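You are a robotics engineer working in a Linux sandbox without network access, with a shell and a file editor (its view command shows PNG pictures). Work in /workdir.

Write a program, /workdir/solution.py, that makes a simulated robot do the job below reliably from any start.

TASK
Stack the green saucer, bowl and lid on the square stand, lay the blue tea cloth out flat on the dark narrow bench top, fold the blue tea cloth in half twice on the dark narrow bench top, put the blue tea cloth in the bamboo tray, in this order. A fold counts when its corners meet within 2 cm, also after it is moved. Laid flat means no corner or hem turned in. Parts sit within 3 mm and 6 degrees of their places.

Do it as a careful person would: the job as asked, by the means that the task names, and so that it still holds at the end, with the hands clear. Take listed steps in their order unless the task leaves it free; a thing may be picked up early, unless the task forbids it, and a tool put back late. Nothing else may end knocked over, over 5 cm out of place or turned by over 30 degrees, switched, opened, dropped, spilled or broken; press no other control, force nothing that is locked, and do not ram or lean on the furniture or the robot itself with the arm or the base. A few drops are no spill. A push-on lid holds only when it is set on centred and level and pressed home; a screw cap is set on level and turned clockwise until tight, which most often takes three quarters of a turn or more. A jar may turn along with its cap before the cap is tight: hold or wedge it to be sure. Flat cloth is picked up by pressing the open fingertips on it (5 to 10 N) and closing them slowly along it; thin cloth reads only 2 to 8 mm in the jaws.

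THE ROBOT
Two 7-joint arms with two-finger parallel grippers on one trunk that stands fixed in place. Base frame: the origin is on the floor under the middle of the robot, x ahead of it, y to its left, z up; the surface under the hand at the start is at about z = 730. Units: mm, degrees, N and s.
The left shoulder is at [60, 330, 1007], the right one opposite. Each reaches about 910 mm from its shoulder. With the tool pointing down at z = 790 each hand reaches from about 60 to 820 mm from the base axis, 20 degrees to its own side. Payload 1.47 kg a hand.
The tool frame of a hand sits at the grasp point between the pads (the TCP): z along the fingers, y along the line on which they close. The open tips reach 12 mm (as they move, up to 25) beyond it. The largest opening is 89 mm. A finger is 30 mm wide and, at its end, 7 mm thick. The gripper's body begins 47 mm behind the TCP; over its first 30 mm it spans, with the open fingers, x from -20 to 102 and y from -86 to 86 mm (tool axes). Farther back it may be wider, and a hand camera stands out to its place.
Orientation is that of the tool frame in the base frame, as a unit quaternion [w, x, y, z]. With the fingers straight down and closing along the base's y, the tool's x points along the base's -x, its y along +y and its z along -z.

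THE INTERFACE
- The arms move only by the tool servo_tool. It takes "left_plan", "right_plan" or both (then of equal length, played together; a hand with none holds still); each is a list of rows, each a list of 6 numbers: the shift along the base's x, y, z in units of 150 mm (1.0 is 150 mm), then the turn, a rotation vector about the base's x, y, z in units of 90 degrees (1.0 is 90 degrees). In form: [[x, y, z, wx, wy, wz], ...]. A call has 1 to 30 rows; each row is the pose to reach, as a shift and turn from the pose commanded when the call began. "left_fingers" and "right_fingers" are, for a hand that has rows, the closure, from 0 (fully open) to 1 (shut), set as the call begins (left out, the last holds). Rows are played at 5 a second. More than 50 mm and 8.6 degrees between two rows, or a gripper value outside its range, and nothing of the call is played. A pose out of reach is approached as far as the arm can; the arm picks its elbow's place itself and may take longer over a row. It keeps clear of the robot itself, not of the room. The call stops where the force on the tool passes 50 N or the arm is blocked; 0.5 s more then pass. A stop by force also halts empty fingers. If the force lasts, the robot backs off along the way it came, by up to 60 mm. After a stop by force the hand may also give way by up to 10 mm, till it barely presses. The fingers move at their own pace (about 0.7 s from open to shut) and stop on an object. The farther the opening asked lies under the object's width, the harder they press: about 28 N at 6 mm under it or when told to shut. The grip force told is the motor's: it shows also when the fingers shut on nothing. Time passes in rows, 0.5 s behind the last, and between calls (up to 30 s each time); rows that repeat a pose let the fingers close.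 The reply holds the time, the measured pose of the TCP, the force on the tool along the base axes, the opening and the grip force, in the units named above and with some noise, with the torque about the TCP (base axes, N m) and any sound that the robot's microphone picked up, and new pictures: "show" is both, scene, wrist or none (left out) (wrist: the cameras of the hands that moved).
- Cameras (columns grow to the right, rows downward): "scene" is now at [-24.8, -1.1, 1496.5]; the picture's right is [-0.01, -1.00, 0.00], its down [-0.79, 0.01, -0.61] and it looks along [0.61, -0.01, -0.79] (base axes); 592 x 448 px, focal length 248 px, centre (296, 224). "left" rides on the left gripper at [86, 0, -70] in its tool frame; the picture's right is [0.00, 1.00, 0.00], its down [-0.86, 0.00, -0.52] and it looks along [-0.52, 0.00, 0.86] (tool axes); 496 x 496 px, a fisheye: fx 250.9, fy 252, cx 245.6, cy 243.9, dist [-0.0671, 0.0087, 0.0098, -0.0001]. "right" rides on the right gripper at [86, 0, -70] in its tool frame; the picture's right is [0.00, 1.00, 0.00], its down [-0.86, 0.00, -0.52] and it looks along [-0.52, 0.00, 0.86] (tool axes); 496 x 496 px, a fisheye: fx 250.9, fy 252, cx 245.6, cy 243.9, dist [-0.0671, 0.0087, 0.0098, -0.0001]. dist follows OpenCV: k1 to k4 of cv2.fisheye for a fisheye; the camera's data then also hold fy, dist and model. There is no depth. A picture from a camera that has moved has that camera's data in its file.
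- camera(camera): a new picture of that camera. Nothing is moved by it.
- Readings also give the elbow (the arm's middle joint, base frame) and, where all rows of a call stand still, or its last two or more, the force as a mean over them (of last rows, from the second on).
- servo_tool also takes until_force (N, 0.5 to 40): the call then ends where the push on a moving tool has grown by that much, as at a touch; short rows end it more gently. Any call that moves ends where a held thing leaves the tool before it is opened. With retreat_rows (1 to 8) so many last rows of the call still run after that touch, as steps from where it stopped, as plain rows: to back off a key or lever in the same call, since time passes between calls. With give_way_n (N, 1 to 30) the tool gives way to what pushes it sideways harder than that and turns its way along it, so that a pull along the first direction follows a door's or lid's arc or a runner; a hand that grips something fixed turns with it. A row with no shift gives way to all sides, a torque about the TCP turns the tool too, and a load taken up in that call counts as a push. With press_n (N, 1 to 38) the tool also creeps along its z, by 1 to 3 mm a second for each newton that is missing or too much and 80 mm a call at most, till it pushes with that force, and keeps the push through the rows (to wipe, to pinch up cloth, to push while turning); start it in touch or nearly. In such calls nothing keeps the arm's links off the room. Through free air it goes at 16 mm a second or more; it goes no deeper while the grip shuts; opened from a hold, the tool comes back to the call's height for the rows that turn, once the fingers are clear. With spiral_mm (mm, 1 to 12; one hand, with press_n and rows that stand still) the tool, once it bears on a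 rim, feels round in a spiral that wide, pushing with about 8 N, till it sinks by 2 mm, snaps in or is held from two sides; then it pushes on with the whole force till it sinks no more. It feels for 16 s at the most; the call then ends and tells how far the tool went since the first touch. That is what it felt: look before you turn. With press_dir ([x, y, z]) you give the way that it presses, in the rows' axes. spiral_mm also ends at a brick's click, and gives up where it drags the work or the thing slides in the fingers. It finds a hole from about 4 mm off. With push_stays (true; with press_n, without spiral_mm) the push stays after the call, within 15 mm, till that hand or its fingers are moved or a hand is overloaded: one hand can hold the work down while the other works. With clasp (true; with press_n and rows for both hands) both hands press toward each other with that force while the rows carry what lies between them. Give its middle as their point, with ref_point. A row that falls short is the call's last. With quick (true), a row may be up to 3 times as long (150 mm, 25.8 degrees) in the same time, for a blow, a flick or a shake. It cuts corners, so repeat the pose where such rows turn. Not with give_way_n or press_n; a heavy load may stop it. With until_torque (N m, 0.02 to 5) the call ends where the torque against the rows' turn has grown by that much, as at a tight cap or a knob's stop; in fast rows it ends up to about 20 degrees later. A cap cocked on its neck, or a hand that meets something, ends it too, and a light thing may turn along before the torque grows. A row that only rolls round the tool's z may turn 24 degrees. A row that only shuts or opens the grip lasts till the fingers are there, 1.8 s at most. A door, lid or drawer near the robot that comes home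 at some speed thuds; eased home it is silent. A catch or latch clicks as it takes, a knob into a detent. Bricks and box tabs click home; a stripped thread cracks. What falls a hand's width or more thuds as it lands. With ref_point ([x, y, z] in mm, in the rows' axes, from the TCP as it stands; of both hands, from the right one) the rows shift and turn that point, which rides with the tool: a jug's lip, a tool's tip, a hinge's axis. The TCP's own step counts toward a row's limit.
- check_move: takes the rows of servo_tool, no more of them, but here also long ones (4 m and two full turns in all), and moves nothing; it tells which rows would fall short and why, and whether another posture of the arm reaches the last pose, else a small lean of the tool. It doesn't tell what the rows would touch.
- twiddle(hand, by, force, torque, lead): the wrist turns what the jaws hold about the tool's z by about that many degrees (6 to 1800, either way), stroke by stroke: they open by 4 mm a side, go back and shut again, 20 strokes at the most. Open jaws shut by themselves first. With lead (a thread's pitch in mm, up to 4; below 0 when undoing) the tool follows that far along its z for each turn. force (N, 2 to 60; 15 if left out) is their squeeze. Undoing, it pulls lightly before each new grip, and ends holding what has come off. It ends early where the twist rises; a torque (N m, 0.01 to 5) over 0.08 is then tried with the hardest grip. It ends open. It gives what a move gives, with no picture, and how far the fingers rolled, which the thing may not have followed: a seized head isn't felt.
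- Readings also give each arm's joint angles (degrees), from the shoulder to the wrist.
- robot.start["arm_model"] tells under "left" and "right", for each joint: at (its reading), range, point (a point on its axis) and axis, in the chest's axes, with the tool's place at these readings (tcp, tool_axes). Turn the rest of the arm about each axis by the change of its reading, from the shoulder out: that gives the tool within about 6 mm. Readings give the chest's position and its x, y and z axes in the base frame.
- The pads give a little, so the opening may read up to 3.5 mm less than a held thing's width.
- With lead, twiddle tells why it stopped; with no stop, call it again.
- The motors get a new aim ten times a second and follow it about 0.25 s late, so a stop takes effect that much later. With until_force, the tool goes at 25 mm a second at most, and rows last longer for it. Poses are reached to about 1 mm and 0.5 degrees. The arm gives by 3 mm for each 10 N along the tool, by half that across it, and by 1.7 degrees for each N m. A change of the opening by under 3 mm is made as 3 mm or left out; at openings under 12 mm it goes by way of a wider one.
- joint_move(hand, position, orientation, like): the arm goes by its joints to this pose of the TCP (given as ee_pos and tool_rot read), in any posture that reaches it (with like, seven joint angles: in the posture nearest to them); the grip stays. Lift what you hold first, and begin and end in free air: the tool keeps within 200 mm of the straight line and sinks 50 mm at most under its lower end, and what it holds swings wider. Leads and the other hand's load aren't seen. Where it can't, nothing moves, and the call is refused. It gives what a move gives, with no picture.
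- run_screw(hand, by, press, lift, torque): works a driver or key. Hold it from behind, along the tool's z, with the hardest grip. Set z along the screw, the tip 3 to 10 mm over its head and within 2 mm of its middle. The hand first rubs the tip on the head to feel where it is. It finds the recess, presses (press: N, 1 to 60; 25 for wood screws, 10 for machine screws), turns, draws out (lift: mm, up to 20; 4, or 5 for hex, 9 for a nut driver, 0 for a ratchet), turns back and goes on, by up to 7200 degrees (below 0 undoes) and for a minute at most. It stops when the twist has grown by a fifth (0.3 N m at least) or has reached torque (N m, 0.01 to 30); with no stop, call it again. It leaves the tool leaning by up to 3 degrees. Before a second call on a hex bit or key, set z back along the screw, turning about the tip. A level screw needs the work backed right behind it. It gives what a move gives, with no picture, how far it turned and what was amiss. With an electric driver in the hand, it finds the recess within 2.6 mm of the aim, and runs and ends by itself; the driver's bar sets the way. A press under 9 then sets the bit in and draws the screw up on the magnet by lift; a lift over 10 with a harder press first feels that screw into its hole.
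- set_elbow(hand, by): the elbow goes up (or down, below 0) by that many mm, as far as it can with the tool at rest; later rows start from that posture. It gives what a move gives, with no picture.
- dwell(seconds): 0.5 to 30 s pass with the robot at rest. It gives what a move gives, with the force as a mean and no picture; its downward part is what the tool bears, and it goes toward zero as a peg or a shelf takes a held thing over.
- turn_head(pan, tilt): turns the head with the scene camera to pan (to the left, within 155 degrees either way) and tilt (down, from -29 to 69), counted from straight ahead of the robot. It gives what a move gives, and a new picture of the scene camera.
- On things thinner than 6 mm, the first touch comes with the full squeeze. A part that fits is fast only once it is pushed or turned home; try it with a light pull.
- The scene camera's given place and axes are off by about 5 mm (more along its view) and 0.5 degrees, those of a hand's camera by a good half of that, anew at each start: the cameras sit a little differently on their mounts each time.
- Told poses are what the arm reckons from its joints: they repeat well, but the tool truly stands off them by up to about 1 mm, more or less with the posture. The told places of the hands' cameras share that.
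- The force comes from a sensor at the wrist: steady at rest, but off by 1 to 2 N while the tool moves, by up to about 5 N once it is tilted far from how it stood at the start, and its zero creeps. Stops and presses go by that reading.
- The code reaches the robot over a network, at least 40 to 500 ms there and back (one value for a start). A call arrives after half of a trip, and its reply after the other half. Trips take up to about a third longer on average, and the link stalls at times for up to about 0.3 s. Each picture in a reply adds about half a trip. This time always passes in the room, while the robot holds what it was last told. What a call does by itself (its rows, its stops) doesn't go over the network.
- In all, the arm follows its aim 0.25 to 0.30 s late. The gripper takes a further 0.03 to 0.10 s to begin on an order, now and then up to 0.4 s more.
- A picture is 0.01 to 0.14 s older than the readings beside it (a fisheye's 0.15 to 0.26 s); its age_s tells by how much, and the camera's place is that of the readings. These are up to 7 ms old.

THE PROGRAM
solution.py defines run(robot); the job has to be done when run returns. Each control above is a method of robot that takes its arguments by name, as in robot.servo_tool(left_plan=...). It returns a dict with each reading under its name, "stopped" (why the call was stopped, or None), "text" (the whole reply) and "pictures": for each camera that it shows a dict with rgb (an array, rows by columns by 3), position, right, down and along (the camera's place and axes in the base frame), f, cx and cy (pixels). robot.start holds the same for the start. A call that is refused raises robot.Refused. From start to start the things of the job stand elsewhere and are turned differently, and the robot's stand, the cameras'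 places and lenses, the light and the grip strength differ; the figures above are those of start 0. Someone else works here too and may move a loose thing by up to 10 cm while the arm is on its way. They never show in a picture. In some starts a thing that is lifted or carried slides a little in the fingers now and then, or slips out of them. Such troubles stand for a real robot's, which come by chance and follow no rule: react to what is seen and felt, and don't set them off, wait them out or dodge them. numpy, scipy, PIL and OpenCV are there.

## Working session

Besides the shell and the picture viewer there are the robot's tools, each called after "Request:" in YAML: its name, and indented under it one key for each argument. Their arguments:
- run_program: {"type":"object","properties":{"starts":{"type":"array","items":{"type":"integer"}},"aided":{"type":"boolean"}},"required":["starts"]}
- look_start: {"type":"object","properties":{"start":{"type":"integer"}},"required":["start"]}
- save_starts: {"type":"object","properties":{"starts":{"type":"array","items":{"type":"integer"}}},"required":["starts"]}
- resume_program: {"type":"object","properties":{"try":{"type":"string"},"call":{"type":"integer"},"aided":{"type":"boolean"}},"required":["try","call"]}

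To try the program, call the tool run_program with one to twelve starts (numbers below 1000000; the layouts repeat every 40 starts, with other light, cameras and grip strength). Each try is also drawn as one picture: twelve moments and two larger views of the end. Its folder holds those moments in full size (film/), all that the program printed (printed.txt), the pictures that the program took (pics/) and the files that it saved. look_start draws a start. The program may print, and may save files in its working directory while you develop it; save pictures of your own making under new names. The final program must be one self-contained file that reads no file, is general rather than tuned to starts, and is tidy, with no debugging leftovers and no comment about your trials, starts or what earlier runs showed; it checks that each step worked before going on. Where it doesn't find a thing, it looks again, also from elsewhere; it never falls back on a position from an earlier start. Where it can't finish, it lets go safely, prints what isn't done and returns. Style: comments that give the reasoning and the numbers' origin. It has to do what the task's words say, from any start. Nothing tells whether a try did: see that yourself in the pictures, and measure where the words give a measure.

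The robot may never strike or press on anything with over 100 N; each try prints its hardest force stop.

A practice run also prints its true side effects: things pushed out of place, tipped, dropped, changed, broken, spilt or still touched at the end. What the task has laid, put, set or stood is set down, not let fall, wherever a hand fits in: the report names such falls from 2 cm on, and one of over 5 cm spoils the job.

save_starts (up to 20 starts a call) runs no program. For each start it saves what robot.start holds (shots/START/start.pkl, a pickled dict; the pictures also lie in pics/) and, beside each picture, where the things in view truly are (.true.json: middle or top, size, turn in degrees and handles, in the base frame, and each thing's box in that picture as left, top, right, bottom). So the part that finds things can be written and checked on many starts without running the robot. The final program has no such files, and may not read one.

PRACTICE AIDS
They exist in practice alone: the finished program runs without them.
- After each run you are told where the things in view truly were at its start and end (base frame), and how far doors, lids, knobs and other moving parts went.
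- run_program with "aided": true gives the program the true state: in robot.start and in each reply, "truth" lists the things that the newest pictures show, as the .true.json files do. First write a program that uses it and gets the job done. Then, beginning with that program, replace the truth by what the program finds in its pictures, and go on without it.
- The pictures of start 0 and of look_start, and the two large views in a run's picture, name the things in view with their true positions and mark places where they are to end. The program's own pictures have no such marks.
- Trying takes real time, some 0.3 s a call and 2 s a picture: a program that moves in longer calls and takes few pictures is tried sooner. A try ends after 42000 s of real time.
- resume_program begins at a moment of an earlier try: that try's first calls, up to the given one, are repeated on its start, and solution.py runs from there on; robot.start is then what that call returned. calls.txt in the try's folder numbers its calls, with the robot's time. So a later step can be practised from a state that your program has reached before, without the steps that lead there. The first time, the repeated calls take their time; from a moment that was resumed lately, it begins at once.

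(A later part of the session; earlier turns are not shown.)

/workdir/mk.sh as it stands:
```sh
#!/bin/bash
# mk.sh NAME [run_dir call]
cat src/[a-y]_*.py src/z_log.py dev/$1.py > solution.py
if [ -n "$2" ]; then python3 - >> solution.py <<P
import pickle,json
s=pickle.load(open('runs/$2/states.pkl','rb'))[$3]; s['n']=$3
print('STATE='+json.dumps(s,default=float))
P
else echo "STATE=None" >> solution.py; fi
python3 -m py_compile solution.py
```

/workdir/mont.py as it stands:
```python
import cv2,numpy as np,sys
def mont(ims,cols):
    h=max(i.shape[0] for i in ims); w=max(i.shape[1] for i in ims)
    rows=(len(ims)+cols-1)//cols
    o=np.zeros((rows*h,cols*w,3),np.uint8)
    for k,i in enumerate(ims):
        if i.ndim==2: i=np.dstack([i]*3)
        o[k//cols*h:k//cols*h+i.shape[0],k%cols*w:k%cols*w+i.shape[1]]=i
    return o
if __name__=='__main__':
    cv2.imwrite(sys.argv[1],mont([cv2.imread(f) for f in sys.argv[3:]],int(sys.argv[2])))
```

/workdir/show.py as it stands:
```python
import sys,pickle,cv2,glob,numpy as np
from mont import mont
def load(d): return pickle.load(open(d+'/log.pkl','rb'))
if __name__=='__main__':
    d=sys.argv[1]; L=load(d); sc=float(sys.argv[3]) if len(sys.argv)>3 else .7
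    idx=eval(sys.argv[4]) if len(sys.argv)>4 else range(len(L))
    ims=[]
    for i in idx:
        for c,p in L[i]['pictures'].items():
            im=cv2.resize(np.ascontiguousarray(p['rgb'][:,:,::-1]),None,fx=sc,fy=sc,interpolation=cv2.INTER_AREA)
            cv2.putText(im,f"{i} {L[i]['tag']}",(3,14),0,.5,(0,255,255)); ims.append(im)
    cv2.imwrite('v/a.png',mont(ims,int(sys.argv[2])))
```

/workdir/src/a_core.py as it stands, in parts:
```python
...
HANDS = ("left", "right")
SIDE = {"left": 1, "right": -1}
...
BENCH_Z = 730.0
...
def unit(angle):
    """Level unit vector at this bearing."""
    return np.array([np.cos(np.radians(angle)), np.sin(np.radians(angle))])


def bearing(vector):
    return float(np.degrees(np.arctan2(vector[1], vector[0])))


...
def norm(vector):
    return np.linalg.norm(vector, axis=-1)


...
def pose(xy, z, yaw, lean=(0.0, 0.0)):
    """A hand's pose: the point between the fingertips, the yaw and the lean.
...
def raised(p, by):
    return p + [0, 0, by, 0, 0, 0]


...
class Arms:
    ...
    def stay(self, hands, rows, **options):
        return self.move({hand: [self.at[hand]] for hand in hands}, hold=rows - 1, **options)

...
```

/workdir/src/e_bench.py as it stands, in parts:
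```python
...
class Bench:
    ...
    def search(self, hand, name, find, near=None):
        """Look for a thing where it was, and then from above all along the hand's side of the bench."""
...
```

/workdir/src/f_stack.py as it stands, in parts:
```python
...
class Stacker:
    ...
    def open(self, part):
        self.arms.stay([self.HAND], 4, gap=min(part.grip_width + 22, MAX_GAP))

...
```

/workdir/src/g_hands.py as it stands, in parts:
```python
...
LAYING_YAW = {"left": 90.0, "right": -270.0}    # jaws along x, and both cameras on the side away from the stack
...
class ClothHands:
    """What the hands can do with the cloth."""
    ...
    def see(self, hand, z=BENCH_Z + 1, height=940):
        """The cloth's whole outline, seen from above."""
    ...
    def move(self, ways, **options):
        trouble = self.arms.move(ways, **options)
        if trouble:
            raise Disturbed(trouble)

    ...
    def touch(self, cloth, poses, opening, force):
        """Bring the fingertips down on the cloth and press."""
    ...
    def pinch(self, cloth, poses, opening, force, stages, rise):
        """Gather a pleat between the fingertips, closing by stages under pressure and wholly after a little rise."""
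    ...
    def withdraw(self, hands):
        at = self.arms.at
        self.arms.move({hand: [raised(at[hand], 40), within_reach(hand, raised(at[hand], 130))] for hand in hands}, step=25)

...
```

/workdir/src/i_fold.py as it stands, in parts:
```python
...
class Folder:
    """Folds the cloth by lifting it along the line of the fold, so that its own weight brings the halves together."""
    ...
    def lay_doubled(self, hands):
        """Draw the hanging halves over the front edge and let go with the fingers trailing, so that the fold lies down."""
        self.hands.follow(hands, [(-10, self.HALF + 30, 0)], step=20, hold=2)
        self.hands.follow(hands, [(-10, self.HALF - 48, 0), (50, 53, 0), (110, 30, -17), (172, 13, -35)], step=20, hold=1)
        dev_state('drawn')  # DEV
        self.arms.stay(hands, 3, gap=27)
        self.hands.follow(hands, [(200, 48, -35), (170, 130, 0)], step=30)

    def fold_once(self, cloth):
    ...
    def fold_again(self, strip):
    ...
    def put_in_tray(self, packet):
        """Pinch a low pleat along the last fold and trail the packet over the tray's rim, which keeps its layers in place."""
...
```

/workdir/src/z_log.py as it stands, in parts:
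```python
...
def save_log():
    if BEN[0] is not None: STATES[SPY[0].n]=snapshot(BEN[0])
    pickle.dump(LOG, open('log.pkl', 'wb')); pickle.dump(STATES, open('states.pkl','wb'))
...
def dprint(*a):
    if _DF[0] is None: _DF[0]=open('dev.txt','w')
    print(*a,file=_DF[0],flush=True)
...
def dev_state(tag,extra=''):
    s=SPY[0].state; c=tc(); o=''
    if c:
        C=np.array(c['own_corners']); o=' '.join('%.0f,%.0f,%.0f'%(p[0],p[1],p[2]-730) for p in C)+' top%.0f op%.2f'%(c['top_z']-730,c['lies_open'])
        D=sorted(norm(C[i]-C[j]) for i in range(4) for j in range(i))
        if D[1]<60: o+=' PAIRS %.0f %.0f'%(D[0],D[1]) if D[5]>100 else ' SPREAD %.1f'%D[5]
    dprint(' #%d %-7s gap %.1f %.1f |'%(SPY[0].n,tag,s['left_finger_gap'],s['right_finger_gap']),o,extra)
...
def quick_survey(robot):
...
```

View /workdir/start0/pics/000_scene.png

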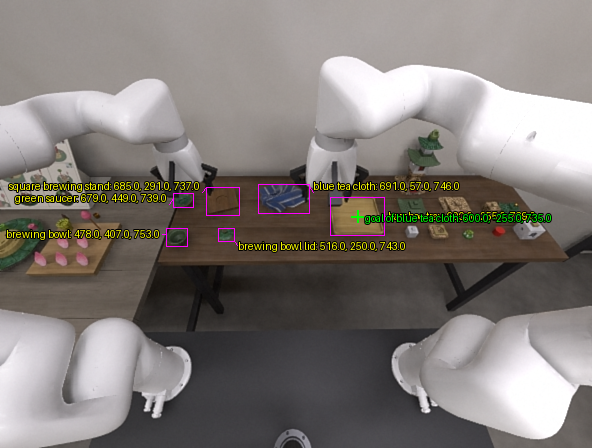

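```bash
cd /workdir && cat dev/e12.py dev/e19.py && sed -n 1,106p dev/base0.py | grep -n "def " ; cat tv.py
```

```text
def run(robot):
    b = Bot(robot)
    r=b.go('left',[380,350,1000])
    mid=np.array([MX,2.]); op=OP; F=FF; lean=35
    h='right'
    r=b.path({h:[tp([*mid,860],down(-225)),tp([*mid,830],down(-180)),tp([*mid,735],down(-180))]},fingers={h:1-op/89},hold=1)
    r=b.path({h:[b.cmd[h]]},hold=4,press_n=F); S(r)
    for g in STEPS:
        r=b.path({h:[b.cmd[h]]},hold=2,press_n=F,fingers={h:1-g/89}); S(r)
    p=b.pose(h)[0]
    r=b.go(h,p+[0,0,UP],hold=1); S(r); sync(b)
    r=b.go(h,b.pose(h)[0],hold=5,fingers=1,show='wrist'); S(r)
    r=b.path({h:[tp([*mid,900],down(-180))]},step=20,hold=2,show='wrist'); S(r)
    r=b.path({h:[tp([*mid,900],down(-90))]},step=20,hold=0)
    def pts(P): return {h:[tp([x,mid[1],z],ry(l)@down(-90)) for x,z,l in P]}
    r=b.path(pts([(190,900,0),(190,810,0)]),step=20,hold=1); S(r)
    r=b.path(pts([(250,780,0),(310,760,lean/2),(365,744,lean)]),step=20,hold=1); S(r)
    r=b.path(pts([(365,744,lean)]),hold=2,fingers={h:.7})
    r=b.path(pts([(395,780,lean),(320,880,0)]),hold=1,show='wrist'); S(r)
MX=305;OP=60;FF=10;STEPS=[36,14];UP=8
def run(robot):
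    b = Bot(robot); h='right'
    yaw=-180; c=np.array([388-13,Y]);
    b.path({h:[tp([350,10,860],down(-180))]})
    pinch(b,h,c,yaw,OP,steps=STEPS,up=5)
    r=b.path({h:[tp([*c+[8,0],740],down(yaw))]},step=15,hold=1,show='wrist'); S(r)
    X=397+Y-12
    r=b.path({h:[tp([415,Y-15,740],down(-210)),tp([X+20,-45,740],down(-240)),tp([X+4,-90,740],down(-270)),tp([X,-125,742],down(-270))]},step=15,hold=1); S(r)
    r=b.path({h:[tp([X,-155,754],down(-270)),tp([X,-200,754],down(-270))]},step=12,hold=1,show='wrist'); S(r)
    r=b.path({h:[tp([X,-250,748],down(-270))]},step=12,hold=1); S(r)
    r=b.path({h:[tp([X,-322,742],down(-270))]},step=12,hold=1); S(r)
    r=b.path({h:[b.cmd[h]]},hold=3,fingers={h:1-14/89})
    r=b.path({h:[b.cmd[h]]},hold=4,press_n=6); S(r)
    for g in (OP+4,):
        r=b.path({h:[b.cmd[h]]},hold=3,press_n=6,fingers={h:1-g/89}); S(r,h)
    r=b.path({h:[tp([397,-322,800],down(-270)),tp([397,-250,880],down(-270))]},step=25,hold=1,show='wrist'); S(r)
OP=42;STEPS=(27,14);Y=8
5:def rz(d): return Rot.from_euler('z', d, degrees=True).as_matrix()
6:def ry(d): return Rot.from_euler('y', d, degrees=True).as_matrix()
7:def rx(d): return Rot.from_euler('x', d, degrees=True).as_matrix()
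8:def q2m(q): return Rot.from_quat([q[1], q[2], q[3], q[0]]).as_matrix()
9:def m2q(m):
11:def down(yaw=0, lean=0): return rz(yaw) @ ry(lean) @ R0
14:    def __init__(s, robot):
17:    def pose(s, h): return np.array(s.last[h + '_ee_pos'], float), q2m(s.last[h + '_tool_rot'])
18:    def force(s, h): return np.array(s.last[h + '_contact_force'])
19:    def gap(s, h): return s.last[h + '_finger_gap']
20:    def joints(s, h): return s.last[h + '_joint angles']
21:    def note(s, rep, tag=''):
25:    def save(s, name='log.pkl'): pickle.dump(s.log, open(name, 'wb'))
26:    def path(s, ways, step=40, astep=8, fingers=None, hold=0, tag='', **kw):
63:    def go(s, h, p, R=None, fingers=None, **kw):
65:    def jm(s, h, p, R, like=None):
71:    def cam(s, c, tag=''):
73:def truth(rep):
78:def brief(r, h):
82:def cloth(r):
86:def tp(p, R): return (np.array(p, float) - TIP * R[:, 2], R)
87:def sync(b):
90:def spread(r):
94:def S(r,h='right',tag=''):
98:def pinch(b,h,xy,yaw,op,F=10,steps=(36,14),up=8,z=730,show=None):
import sys,glob,pickle,cv2,numpy as np,time
from mont import mont
from show import load
for f in sorted(glob.glob('src/[a-y]_*.py')): exec(open(f).read())
np.set_printoptions(precision=1,suppress=True,linewidth=200)
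dprint=print
def pic(e): return list(e['pictures'].values())[0]
class Top:
    def __init__(s,v,c,half,step=1.,z=731.,gain=1.3):
        s.P=at_height(grid(c,half,step),z); s.step=step
        pix=v.project(s.P).astype(np.float32); rgb=cv2.remap(v.rgb,pix[...,0],pix[...,1],cv2.INTER_LINEAR)
        s.im=np.ascontiguousarray(np.clip(rgb*gain,0,255).astype(np.uint8)[::-1,::-1,::-1])
    def px(s,p):
        c=(np.asarray(p)[:2]-s.P[0,0,:2])/s.step; n=s.P.shape[0]-1
        return (int(round(n-c[1])),int(round(n-c[0])))
    def dot(s,p,col=(0,0,255),r=3,t=''):
        cv2.circle(s.im,s.px(p),r,col,1)
        if t: cv2.putText(s.im,t,s.px(p),0,.4,col)
    def line(s,a,b,col=(0,255,0)): cv2.line(s.im,s.px(a),s.px(b),col,1)
    def text(s,t): cv2.putText(s.im,t,(3,14),0,.5,(0,255,255))
def gray(a,lo=0,hi=1): return np.ascontiguousarray(np.clip((a*1.-lo)/(hi-lo)*255,0,255).astype(np.uint8)[::-1,::-1])
def offset_of(L,hand):
    name,ol=('square brewing stand',stand_outline) if hand=='left' else ('bamboo tray',tray_outline)
    vs=[e for e in L if e['tag']=='survey' and hand in e['pictures'] and name in e['truth']]
    vs=[e for e in vs if e['state'][hand+'_ee_pos'][2]<940][:2]
    S=vs[0]['truth'][name]; near=np.r_[S['centre'][:2],730.]
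    views=[View(pic(e)) for e in vs]; fits=[v.fit(ol(S['yaw']),near,10,9)[0]-near for v in views]
    return np.linalg.lstsq(np.vstack([np.c_[np.eye(3)[:,:2],-v.axes.T] for v in views]),np.concatenate(fits),rcond=None)[0][2:]
```

```bash
cd /workdir && python3 - <<'P'
import json,glob
d=json.load(open(glob.glob('shots/5/pics/*scene.true.json')[0]))
t=d if isinstance(d,list) else d.get('things',d)
for x in t:
    if 'cloth' in x['name'] or 'tray' in x['name'] and 'bamboo' in x['name']: print(json.dumps(x)[:1500])
P
tail -20 runs/041_start5/printed.txt
```

```text
{"name": "blue tea cloth", "centre": [547.0, -3.0, 748.0], "corners": [[468.0, 24.0, 731.0], [568.0, -135.0, 731.0], [652.0, -25.0, 731.0], [614.0, 91.0, 731.0]], "top_z": 790.0, "own_corners": [[526.0, -46.0, 733.0], [513.0, 74.0, 731.0], [614.0, 91.0, 731.0], [568.0, -135.0, 731.0]], "lies_open": 0.35, "box": [274, 192, 342, 238]}
{"name": "cloth tray", "top": [500.0, -255.0, 735.0], "size": [180.0, 180.0], "yaw": -90.0}
{"name": "bamboo tray", "centre": [500.0, -255.0, 739.0], "size": [190.0, 190.0, 18.0], "yaw": -90.0, "tilt": 0, "foot_top_z": [730.0, 748.0], "box": [350, 204, 422, 259]}
116 calls 779
```

```bash
cd /workdir && cat > t15.py <<'P'
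import glob,re,numpy as np
seen=set()
for f in sorted(glob.glob('runs/*/dev.txt')+glob.glob('runs/*/printed.txt')):
    for l in open(f):
        m=re.findall(r'(-?\d+),(-?\d+),(-?\d+)',l); o=re.search(r'op(0\.\d+|1\.00)',l)
        if len(m)==4 and o and float(o.group(1))>.93:
            C=np.array(m,float); k=C.tobytes()
            if k in seen: continue
            seen.add(k)
            print(f[5:17],o.group(1),np.round(np.linalg.norm(C-np.roll(C,-1,0),axis=1)),np.round([np.linalg.norm(C[0]-C[2]),np.linalg.norm(C[1]-C[3])]))
P
python3 t15.py | head -30; cat show.py | head -20
```

```text
041_start5/d 0.97 [268. 268. 274. 270.] [391. 373.]
041_start5/d 0.98 [270. 266. 276. 277.] [390. 379.]
import sys,pickle,cv2,glob,numpy as np
from mont import mont
def load(d): return pickle.load(open(d+'/log.pkl','rb'))
if __name__=='__main__':
    d=sys.argv[1]; L=load(d); sc=float(sys.argv[3]) if len(sys.argv)>3 else .7
    idx=eval(sys.argv[4]) if len(sys.argv)>4 else range(len(L))
    ims=[]
    for i in idx:
        for c,p in L[i]['pictures'].items():
            im=cv2.resize(np.ascontiguousarray(p['rgb'][:,:,::-1]),None,fx=sc,fy=sc,interpolation=cv2.INTER_AREA)
            cv2.putText(im,f"{i} {L[i]['tag']}",(3,14),0,.5,(0,255,255)); ims.append(im)
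    cv2.imwrite('v/a.png',mont(ims,int(sys.argv[2])))
```

```bash
cd /workdir && cat > t15.py <<'P'
import glob,pickle,numpy as np
seen=set(); out=[]
for f in sorted(glob.glob('runs/*/log.pkl')):
    try: L=pickle.load(open(f,'rb'))
    except Exception as e: continue
    for e in L:
        t=e.get('truth') or {}
        if isinstance(t,list): t={x['name']:x for x in t}
        c=t.get('blue tea cloth')
        if not c or c.get('lies_open',0)<.9: continue
        C=np.array(c['own_corners']); k=C.tobytes()
        if k in seen: continue
        seen.add(k)
        print(f[5:17],c['lies_open'],np.round(np.linalg.norm(C-np.roll(C,-1,0),axis=1)),np.round([np.linalg.norm(C[0]-C[2]),np.linalg.norm(C[1]-C[3])]))
P
python3 t15.py | head -30; grep -l -i "cloth" runs/041_start5/*.txt; head -c 600 runs/041_start5/calls.txt
```

```text
1 2.6 s servo_tool
2 4.8 s joint_move
3 8.3 s joint_move
4 8.6 s camera
5 11.0 s servo_tool
6 11.3 s camera
7 13.4 s servo_tool
8 13.7 s camera
9 18.8 s servo_tool
10 21.0 s servo_tool
11 21.3 s camera
12 21.8 s camera
13 26.8 s servo_tool
14 29.1 s servo_tool
15 31.4 s servo_tool
16 31.7 s camera
17 34.3 s servo_tool
18 34.6 s camera
19 39.9 s servo_tool
20 42.1 s servo_tool
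21 42.4 s camera
22 47.5 s servo_tool
23 49.8 s servo_tool
24 50.2 s camera
25 53.9 s servo_tool
26 54.2 s camera
27 59.9 s servo_tool
28 62.9 s servo_tool
29 68.1 s servo_tool
30 71.6 s servo_tool
31 73.6 s servo_tool
32Traceback (most recent call last):
  File "/workdir/t15.py", line 7, in <module>
    t=e.get('truth') or {}
      ^^^^^
AttributeError: 'tuple' object has no attribute 'get'
```

```bash
cd /workdir && sed -i "s/        t=e.get('truth') or {}/        if not isinstance(e,dict): continue\n        t=e.get('truth') or {}/" t15.py && python3 t15.py | head -24
```

```text
033_start1/l 0.94 [268. 266. 266. 272.] [385. 373.]
033_start5/l 0.99 [271. 263. 261. 261.] [385. 361.]
034_start5/l 0.9 [272. 219. 278. 219.] [353. 350.]
035_start1/l 0.91 [264. 241. 274. 254.] [377. 354.]
036_start5/l 0.91 [269. 252. 260. 245.] [374. 352.]
038_start5/l 0.93 [254. 263. 262. 244.] [363. 359.]
038_start5/l 0.93 [253. 263. 262. 243.] [363. 359.]
039_start5/l 0.92 [272. 242. 274. 259.] [376. 365.]
039_start5/l 0.95 [274. 241. 272. 272.] [378. 371.]
040_start5/l 0.98 [270. 272. 275. 272.] [394. 376.]
040_start5/l 0.96 [274. 243. 279. 277.] [378. 381.]
041_start5/l 0.97 [268. 268. 274. 270.] [391. 373.]
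041_start5/l 0.98 [270. 266. 276. 277.] [390. 379.]
```

```bash
cd /workdir && cat > dev/f1.py <<'P'
def run(robot):
    robot,B=quick_survey(robot)
    try:
        H=ClothHands(B); F=Folder(H); A=B.arms
        cloth=H.see('left')
        near_right, far_right, far_left, near_left = cloth.corners
        dprint(cloth.corners.tolist().__repr__()[:0],np.round(cloth.corners).ravel())
        ends = {"left": (near_left + far_left) / 2, "right": (near_right + far_right) / 2}
        across = bearing(ends["left"] - ends["right"])
        poses = {hand: pose(end - SIDE[hand] * 20 * unit(across), BENCH_Z, LAYING_YAW[hand] + across - 90) for hand, end in ends.items()}
        span, lane = norm((poses["left"] - poses["right"])[:2]), np.mean(H.lane())
        dprint(poses,span)
        H.pinch(cloth, poses, 36, 7, [0], 4)
        def at(d): return {hand:[pose((cloth.middle[0] - 30, lane + SIDE[hand] * (span / 2 +d)), BENCH_Z + 165, LAYING_YAW[hand])] for hand in HANDS}
        H.move({hand: [raised(A.at[hand], 100)]+at(-1)[hand] for hand in HANDS}, step=20, hold=1); dev_state('up')
        A.stay(HANDS,10); dev_state('wait')
        for d in (3,6,-8,-1):
            H.move(at(d),step=3,hold=3); dev_state('span%d'%d,str(A.readings['left_contact_force'])+str(A.readings['right_contact_force']))
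        robot.camera(camera='scene'); robot.camera(camera='left')
        F.lay_doubled(HANDS); H.expected=np.array([B.edge+115,lane])
        H.see('left',733)
    except (Failed,Disturbed) as e: print('FAILED',e)
    finally: save_log()
P
./mk.sh f1 041_start5 67
```

```text
(no output)
```

Request:
resume_program:
  try: "041_start5"
  call: 67
  aided: true

```text
start 5: the program ran to its end; ended at 214 s after 25 calls; force stops 0; side effects: none; picture: runs/042_start5/film.png
truly, at the start (base frame, mm): square brewing stand middle [564.0, 241.0, 737.0], turned 133.0 degrees; green saucer middle [523.0, 412.0, 739.0], turned -14.0 degrees; brewing bowl middle [396.0, 398.0, 753.0], turned -38.0 degrees; brewing bowl lid middle [372.0, 276.0, 743.0], turned -160.0 degrees; blue tea cloth middle [547.0, -3.0, 748.0], its own corners [[526.0, -46.0, 733.0], [513.0, 74.0, 731.0], [614.0, 91.0, 731.0], [568.0, -135.0, 731.0]], 35% lying open; dark narrow bench top top [524.0, -265.0, 730.0], turned -90.0 degrees; cloth tray top [500.0, -255.0, 735.0], turned -90.0 degrees; bamboo tray middle [500.0, -255.0, 739.0], turned -90.0 degrees
truly, at the end (base frame, mm): square brewing stand middle [624.0, 280.0, 737.0], turned 133.0 degrees; green saucer middle [523.0, 412.0, 739.0], turned -14.0 degrees; brewing bowl middle [396.0, 398.0, 753.0], turned -38.0 degrees; brewing bowl lid middle [372.0, 276.0, 743.0], turned -160.0 degrees; blue tea cloth middle [415.0, -3.0, 731.0], its own corners [[351.0, -144.0, 734.0], [353.0, 127.0, 733.0], [353.0, 139.0, 731.0], [350.0, -138.0, 733.0]], 51% lying open; dark narrow bench top top [524.0, -265.0, 730.0], turned -90.0 degrees; cloth tray top [500.0, -255.0, 735.0], turned -90.0 degrees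; upper lantern storey middle [410.0, -455.0, 750.0], turned -90.0 degrees; large lantern roof middle [535.0, -500.0, 753.0], turned -90.0 degrees; bamboo tray middle [500.0, -255.0, 739.0], turned -90.0 degrees; lantern floor middle [410.0, -555.0, 745.0], turned -90.0 degrees; finished pagoda lantern middle [677.0, -530.0, 869.0], turned -90.0 degrees; frog finial middle [400.0, -670.0, 746.0], turned -90.0 degrees; lantern plinth middle [539.0, -680.0, 748.0], turned -90.0 degrees
```

```bash
cd /workdir; head -30 runs/042_start5/dev.txt | cut -c1-200; ls runs/042_start5/pics | tail -5
```

```text
edge 301 offset {'left': array([ 0.4, -1.7, -2.7]), 'right': array([ 1.8,  1.9, -2.4])} calls 67
 #69 see     gap 0.0 0.0 | 335,-152,4 329,118,2 594,140,1 611,-135,1 top7 op0.98 | d 278 279 w 277 281 dent 4.6
 [ 331. -154.  609. -137.  598.  144.  321.  123.]
{'left': array([460.4, 113.2, 730. ,  92.1,   0. ,   0. ]), 'right': array([ 469.2, -125.5,  730. , -267.9,    0. ,    0. ])} 238.8520287784433
 #77 pinched gap 2.6 1.9 | 351,-154,4 343,118,2 579,141,1 595,-136,1 top19 op0.88 
 #78 up      gap 2.6 1.9 | 430,-144,41 434,126,44 445,140,44 439,-136,39 top179 op0.08 PAIRS 12 18 
 #79 wait    gap 2.6 1.9 | 428,-144,41 432,126,44 442,140,44 434,-136,39 top178 op0.08 PAIRS 10 17 
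 #80 span3   gap 2.6 1.9 | 430,-144,41 433,126,44 441,138,43 435,-137,39 top178 op0.07 PAIRS 9 14 [-0.3, 0.1, -0.2][0.2, 0.5, -0.4]
 #81 span6   gap 2.6 1.9 | 429,-143,41 433,125,45 441,138,45 435,-136,40 top179 op0.07 PAIRS 9 15 [-0.3, -3.2, -0.3][0.0, 3.3, -0.3]
 #82 span-8  gap 2.6 1.9 | 426,-140,43 434,125,45 439,140,47 437,-133,41 top179 op0.10 PAIRS 13 16 [-0.6, 0.2, -0.3][-0.1, -0.2, -0.1]
 #83 span-1  gap 2.6 1.9 | 427,-143,41 432,127,44 441,140,45 432,-135,40 top179 op0.08 PAIRS 9 16 [-0.3, 0.2, -0.3][-0.1, 0.1, -0.1]
 #87 drawn   gap 2.6 1.9 | 351,-144,4 353,127,3 353,139,1 350,-138,3 top24 op0.50 PAIRS 6 12 
 #92 see     gap 27.2 26.9 | 351,-144,4 353,127,3 353,139,1 350,-138,3 top6 op0.51 PAIRS 6 12 | d 141 140 w 286 277 dent 5.5
110_scene.png
111_left.json
111_left.png
119_left.json
119_left.png
```

```bash
cd /workdir && python3 - <<'P'
import cv2,glob,numpy as np
d='runs/042_start5/pics/'
fs=sorted(glob.glob(d+'*.png'))[-4:]; print(fs)
a=cv2.imread(d+'110_scene.png')[150:330,200:400]; a=cv2.resize(a,(496*200//180,496),interpolation=cv2.INTER_CUBIC)
b=cv2.imread(d+'111_left.png'); c=cv2.imread(d+'119_left.png')
cv2.imwrite('v/a.png',np.hstack([a,b,c]))
P
```

```text
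['runs/042_start5/pics/097_left.png', 'runs/042_start5/pics/110_scene.png', 'runs/042_start5/pics/111_left.png', 'runs/042_start5/pics/119_left.png']
```

View /workdir/v/a.png

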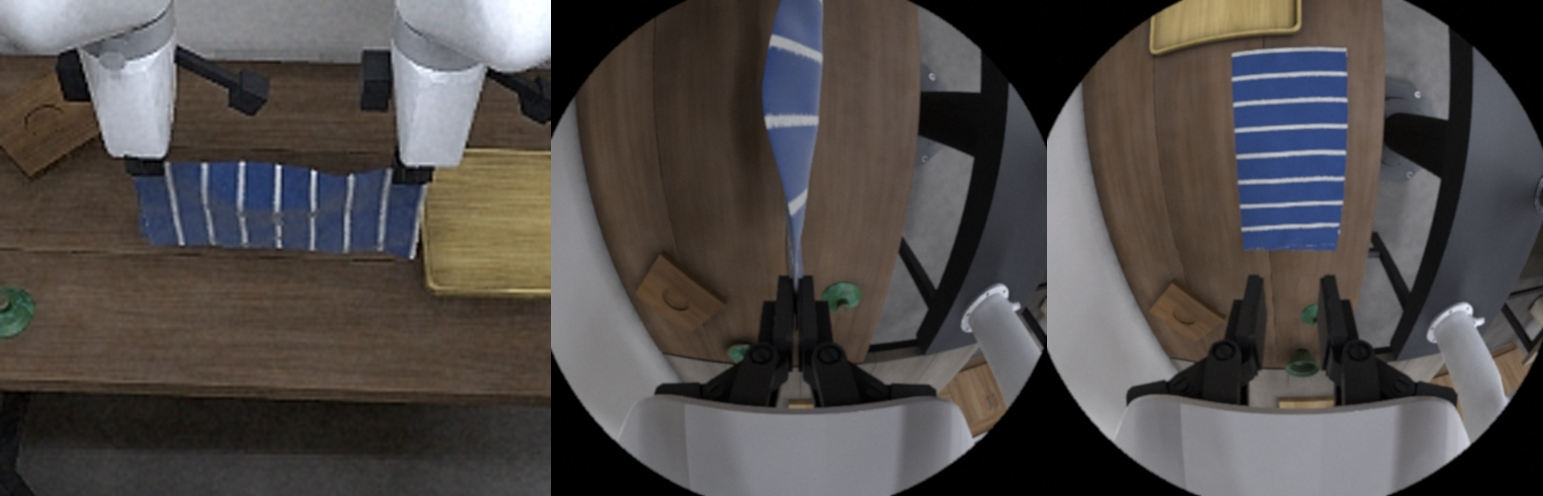

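```bash
cd /workdir && python3 - <<'P'
s=open('src/z_log.py').read()
s=s.replace("""        if D[1]<60: o+=""","""        if D[0]>150: o+=' L '+' '.join('%.0f'%v for v in norm(C-np.roll(C,-1,0)))+' D %.0f %.0f'%(norm(C[0]-C[2]),norm(C[1]-C[3]))
        if D[1]<60: o+=""")
open('src/z_log.py','w').write(s)
P
cat > dev/f2.py <<'P'
def run(robot):
    robot,B=quick_survey(robot)
    try:
        H=ClothHands(B); F=Folder(H); A=B.arms
        cloth=H.see('left')
        near_right, far_right, far_left, near_left = cloth.corners
        d=unit(bearing(near_left-far_right))
        poses={'left':pose(near_left-35*d,BENCH_Z,90),'right':pose(far_right+35*d,BENCH_Z,-270)}
        H.touch(cloth,poses,0,4); dev_state('touch')
        for k in range(3):
            H.move({h:[A.at[h]+[*(SIDE[h]*3*d),0,0,0,0]] for h in HANDS},step=1.5,press_n=4,hold=1)
            dev_state('pull',str(A.readings['left_contact_force'])+str(A.readings['right_contact_force']))
        H.withdraw(HANDS); dev_state('off')
        cloth=H.see('left')
        F.fold_once(cloth)
        H.see('left',733)
    except (Failed,Disturbed) as e: print('FAILED',e)
    finally: save_log()
P
./mk.sh f2 041_start5 67
```

```text
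(no output)
```

Request:
resume_program:
  try: "041_start5"
  call: 67
  aided: true

```text
start 5: the program ran to its end; ended at 222 s after 30 calls; force stops 0; side effects: none; picture: runs/043_start5/film.png
truly, at the start (base frame, mm): square brewing stand middle [564.0, 241.0, 737.0], turned 133.0 degrees; green saucer middle [523.0, 412.0, 739.0], turned -14.0 degrees; brewing bowl middle [396.0, 398.0, 753.0], turned -38.0 degrees; brewing bowl lid middle [372.0, 276.0, 743.0], turned -160.0 degrees; blue tea cloth middle [547.0, -3.0, 748.0], its own corners [[526.0, -46.0, 733.0], [513.0, 74.0, 731.0], [614.0, 91.0, 731.0], [568.0, -135.0, 731.0]], 35% lying open; dark narrow bench top top [524.0, -265.0, 730.0], turned -90.0 degrees; cloth tray top [500.0, -255.0, 735.0], turned -90.0 degrees; bamboo tray middle [500.0, -255.0, 739.0], turned -90.0 degrees
truly, at the end (base frame, mm): square brewing stand middle [624.0, 280.0, 737.0], turned 133.0 degrees; green saucer middle [523.0, 412.0, 739.0], turned -14.0 degrees; brewing bowl middle [396.0, 398.0, 753.0], turned -38.0 degrees; brewing bowl lid middle [372.0, 276.0, 743.0], turned -160.0 degrees; blue tea cloth middle [416.0, -3.0, 731.0], its own corners [[350.0, -140.0, 736.0], [352.0, 134.0, 733.0], [353.0, 137.0, 731.0], [350.0, -140.0, 733.0]], 53% lying open; dark narrow bench top top [524.0, -265.0, 730.0], turned -90.0 degrees; cloth tray top [500.0, -255.0, 735.0], turned -90.0 degrees; upper lantern storey middle [410.0, -455.0, 750.0], turned -90.0 degrees; large lantern roof middle [535.0, -500.0, 753.0], turned -90.0 degrees; bamboo tray middle [500.0, -255.0, 739.0], turned -90.0 degrees; lantern floor middle [410.0, -555.0, 745.0], turned -90.0 degrees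; finished pagoda lantern middle [677.0, -530.0, 869.0], turned -90.0 degrees; frog finial middle [400.0, -670.0, 746.0], turned -90.0 degrees; lantern plinth middle [539.0, -680.0, 748.0], turned -90.0 degrees
```

```bash
cd /workdir && cat > dl.sh <<'P'
#!/bin/bash
# dev.txt of the newest N runs
for d in $(ls -d runs/*_start* | sort -V | tail -${1:-1}); do echo "== $d"; grep -v '^edge' $d/dev.txt | head -${2:-30} | cut -c1-190; done
P
chmod +x dl.sh; ./dl.sh
```

```text
== runs/043_start5
 #69 see     gap 0.0 0.0 | 335,-152,4 329,118,2 594,140,1 611,-135,1 top7 op0.98 L 270 266 276 277 D 390 379 | d 279 279 w 277 281 dent 4.7
 #74 touch   gap 0.0 0.0 | 335,-152,4 329,118,1 594,140,1 611,-135,1 top7 op0.98 L 270 266 276 277 D 390 379 
 #75 pull    gap 0.0 0.0 | 336,-153,4 328,119,1 594,141,1 613,-136,1 top6 op0.99 L 272 267 278 278 D 391 382 [-0.1, -0.3, 5.4][-0.9, 0.8, 3.4]
 #76 pull    gap 0.0 0.0 | 337,-155,3 325,120,1 595,140,1 616,-138,1 top6 op1.00 L 275 271 279 280 D 392 389 [0.6, -0.2, 5.2][-0.7, 0.9, 3.3]
 #77 pull    gap 0.0 0.0 | 338,-154,3 322,123,1 596,138,1 618,-140,1 top5 op1.00 L 277 274 279 280 D 390 396 [0.2, -0.7, 2.7][-1.5, 0.8, 5.1]
 #78 off     gap 0.0 0.0 | 340,-155,3 325,120,1 596,137,1 617,-141,1 top6 op1.00 L 275 272 279 277 D 388 392 
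 #81 see     gap 0.0 0.0 | 340,-155,3 325,120,1 596,137,1 617,-141,1 top6 op1.00 L 275 272 279 277 D 388 392 | d 281 278 w 280 281 dent 4.2
 #89 pinched gap 1.9 1.9 | 357,-154,3 340,121,1 580,138,1 601,-140,1 top20 op0.88 L 276 241 279 244 D 367 369 
 #90 up      gap 1.9 1.9 | 433,-139,41 436,132,44 456,136,45 445,-140,40 top180 op0.08 PAIRS 12 20 
 #92 drawn   gap 1.9 1.9 | 351,-141,6 353,134,3 353,137,1 350,-140,3 top24 op0.50 PAIRS 3 4 
 #97 see     gap 26.9 26.9 | 350,-140,6 352,134,3 353,137,1 350,-140,3 top6 op0.53 PAIRS 3 4 | d 142 141 w 281 279 dent 5.7
```

```bash
cd /workdir && tail -2 runs/043_start5/calls.txt; echo; cat > dev/f3.py <<'P'
def run(robot):
    robot,B=quick_survey(robot)
    try:
        H=ClothHands(B); F=Folder(H); A=B.arms
        H.expected=np.array([B.edge+115,np.mean(H.lane())])
        F.fold_again(H.see('left',733))
        F.put_in_tray(H.see('right',736,900))
        H.see('right',741,900)
    except (Failed,Disturbed) as e: print('FAILED',e)
    finally: save_log()
P
./mk.sh f3 043_start5 97
```

```text
96 221.8 s servo_tool
97 222.2 s camera
```

Request:
resume_program:
  try: "043_start5"
  call: 97
  aided: true

```text
start 5: the program ran to its end; ended at 314 s after 35 calls; force stops 0; side effects: none; picture: runs/044_start5/film.png
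truly, at the start (base frame, mm): square brewing stand middle [564.0, 241.0, 737.0], turned 133.0 degrees; green saucer middle [523.0, 412.0, 739.0], turned -14.0 degrees; brewing bowl middle [396.0, 398.0, 753.0], turned -38.0 degrees; brewing bowl lid middle [372.0, 276.0, 743.0], turned -160.0 degrees; blue tea cloth middle [547.0, -3.0, 748.0], its own corners [[526.0, -46.0, 733.0], [513.0, 74.0, 731.0], [614.0, 91.0, 731.0], [568.0, -135.0, 731.0]], 35% lying open; dark narrow bench top top [524.0, -265.0, 730.0], turned -90.0 degrees; cloth tray top [500.0, -255.0, 735.0], turned -90.0 degrees; bamboo tray middle [500.0, -255.0, 739.0], turned -90.0 degrees
truly, at the end (base frame, mm): square brewing stand middle [624.0, 280.0, 737.0], turned 133.0 degrees; green saucer middle [523.0, 412.0, 739.0], turned -14.0 degrees; brewing bowl middle [396.0, 398.0, 753.0], turned -38.0 degrees; brewing bowl lid middle [372.0, 276.0, 743.0], turned -160.0 degrees; blue tea cloth middle [499.0, -247.0, 744.0], its own corners [[429.0, -188.0, 731.0], [444.0, -212.0, 748.0], [436.0, -176.0, 731.0], [445.0, -170.0, 731.0]], 26% lying open; dark narrow bench top top [524.0, -265.0, 730.0], turned -90.0 degrees; cloth tray top [501.0, -329.0, 735.0], turned -90.0 degrees; bamboo tray middle [501.0, -329.0, 739.0], turned -90.0 degrees; upper lantern storey middle [410.0, -455.0, 750.0], turned -90.0 degrees; large lantern roof middle [535.0, -500.0, 753.0], turned -90.0 degrees; lotus bud middle [427.0, 712.0, 796.0], turned -90.0 degrees; finished pagoda lantern middle [677.0, -530.0, 869.0], turned -90.0 degrees; small pink petal middle [288.0, 697.0, 769.0], turned 0.0 degrees; small pink petal middle [358.0, 731.0, 769.0], turned 0.0 degrees; lantern floor middle [410.0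, -555.0, 745.0], turned -90.0 degrees; petal rack middle [353.0, 765.0, 740.0], turned -90.0 degrees
```

```bash
cd /workdir && ./dl.sh
```

```text
== runs/044_start5
 #99 see     gap 26.9 26.9 | 350,-140,6 352,134,3 353,137,1 350,-140,3 top6 op0.53 PAIRS 3 4 | d 142 141 w 280 279 dent 5.9
 #108 pinched gap 26.9 2.9 | 346,-110,6 349,107,3 354,119,1 347,-115,3 top34 op0.43 PAIRS 6 13 
 #109 up      gap 26.9 2.9 | 423,-59,59 390,-56,58 402,-59,44 407,-53,42 top191 op0.09 SPREAD 33.2 
 #111 drawn   gap 26.9 2.9 | 371,-58,1 370,-59,4 355,-57,2 353,-42,1 top34 op0.26 SPREAD 24.2 
 #116 see     gap 26.9 26.9 | 371,-58,1 370,-60,3 355,-57,1 353,-42,1 top26 op0.27 SPREAD 24.8 | d 145 156 w 149 144 dent 7.7
 #124 pinched gap 26.9 3.5 | 379,-66,1 398,-53,5 372,-59,4 361,-52,1 top34 op0.24 SPREAD 37.2 
 #125 curve   gap 26.9 1.9 | 397,-34,1 418,-57,5 403,-24,3 408,-13,1 top36 op0.25 SPREAD 45.3 
 #126 in      gap 26.9 1.9 | 427,-183,1 442,-221,22 435,-172,1 444,-166,1 top45 op0.26 SPREAD 58.9 
 #132 see     gap 26.9 46.1 | 429,-188,1 444,-212,18 436,-176,1 445,-170,1 top44 op0.26 SPREAD 45.3 | d 140 142 w 149 134 dent 11.9
```

```bash
cd /workdir && for d in runs/0{1,2}*_start1; do echo "== $d $(tail -1 $d/solution.py | cut -c1-80)"; done | head -30; cat dev/e16.py dev/e17.py | cut -c1-200
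```

```text
== runs/010_start1     print(time.time()-t0)
== runs/011_start1     print(time.time()-t0)
== runs/012_start1     b.save()
== runs/013_start1     print(time.time()-t0)
== runs/014_start1     print(time.time()-t0)
== runs/015_start1     print(time.time()-t0)
== runs/016_start1 MX=322;OP=70;FF=10;STEPS=[45,20,0]
== runs/017_start1     print(time.time()-t0)
== runs/018_start1 MX=322;OP=64;FF=10;STEPS=[40,16];UP=3
== runs/019_start1 MX=305;OP=60;FF=10;STEPS=[36,14];UP=8
== runs/020_start1 YAW=-90;OP=60;OFF=np.array([0,-10])
== runs/021_start1     r=b.path(pts([(-330,795,lean),(-270,880,0)]),hold=1,show='wrist'); S(r)
== runs/022_start1     r=b.path(pts([(-340,792,lean),(-270,880,0)]),hold=1,show='wrist'); S(r)
== runs/023_start1     r=b.path(pts([(-312,800,0),(-270,880,0)]),hold=1,show='wrist'); S(r)
== runs/024_start1     r=b.path({h:[tp([397,-322,800],down(-270)),tp([397,-250,880],down(-270))]},s
== runs/025_start1 OP=42;STEPS=(27,14);Y=8
def run(robot):
    b = Bot(robot); h='right'
    yaw=-90; op=56; F=8; y=2; pin=388+6-op
    R=ry(3)@down(yaw)
    r=b.path({h:[tp([pin+op/2,y,820],R),tp([pin+op/2,y,738],R)]},fingers={h:1-op/89},hold=1)
    r=b.path({h:[b.cmd[h]]},hold=4,press_n=F,show='wrist'); S(r)
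    g0=op
    for g in (42,28,15):
        r=b.path({h:[(b.cmd[h][0]+[-(g0-g)/2,0,0],R)]},step=3,hold=0,press_n=F,fingers={h:1-g/89},show='wrist'); S(r); g0=g
    p=b.pose(h)[0]
    r=b.go(h,p+[0,0,7],hold=1); sync(b)
    r=b.go(h,b.pose(h)[0],hold=5,fingers=1); S(r)
    r=b.path({h:[tp([320,y,790],R),tp([300,y,880],down(yaw))]},step=20,hold=1,show='wrist'); S(r)
    r=b.path({h:[tp([397,-130,880],down(-180))]},step=20,hold=1); S(r)
    lean=35
    def pts(P): return {h:[tp([397,y,z],rx(l)@down(-180)) for y,z,l in P]}
    r=b.path(pts([(-140,852,0),(-200,835,0)]),step=15,hold=1); S(r)
    r=b.path(pts([(-255,790,15),(-300,752,lean)]),step=15,hold=1,show='wrist'); S(r)
    r=b.path(pts([(-300,752,lean)]),hold=2,fingers={h:.65})
    r=b.path(pts([(-330,795,lean),(-270,880,0)]),hold=1,show='wrist'); S(r)
def run(robot):
    b = Bot(robot); h='right'
    yaw=-90; edge=210; y=12; R=down(yaw)
    r=b.path({h:[tp([410,y,800],R),tp([410,y,733],R)]},fingers={h:1},hold=1); S(r)
    r=b.path({h:[tp([388+7-70,y,733],R)]},step=10,hold=1,show='wrist'); S(r)
    lean=38; R=ry(-lean)@down(yaw); g=50
    c=np.array([np.cos(np.radians(lean)),0,np.sin(np.radians(lean))]); z=R[:,2]
    y=-5
    low=np.array([edge-8,y,710.])
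    def at(p,g): return tp(p+c*g/2,R)
    r=b.path({h:[tp([330,12,790],down(yaw))]})
    r=b.path({h:[at(low-80*z,g)]},fingers={h:1-g/89})
    r=b.path({h:[at(low,g)]},step=15,hold=1,show='wrist'); S(r)
    r=b.path({h:[at(low+[2,0,22],g),at(low+[8,0,27],g)]},step=8,hold=1,show='wrist'); S(r)
    r=b.path({h:[b.cmd[h]]},hold=5,fingers={h:1},show='wrist'); S(r)
    r=b.path({h:[tp([260,y,810],ry(-20)@down(yaw)),tp([320,y,880],down(yaw))]},step=20,hold=1,show='wrist'); S(r)
    r=b.path({h:[tp([397,-130,880],down(0))]},step=20,hold=1); S(r)
    lean=38
    def pts(P): return {h:[tp([397+10,y,z],rx(l)@down(0)) for y,z,l in P]}
    r=b.path(pts([(-140,858,0),(-205,840,0)]),step=15,hold=1); S(r)
    r=b.path(pts([(-265,795,15),(-308,750,lean)]),step=15,hold=1,show='wrist'); S(r)
    r=b.path(pts([(-308,750,lean)]),hold=2,fingers={h:.7})
    r=b.path(pts([(-340,792,lean),(-270,880,0)]),hold=1,show='wrist'); S(r)
```

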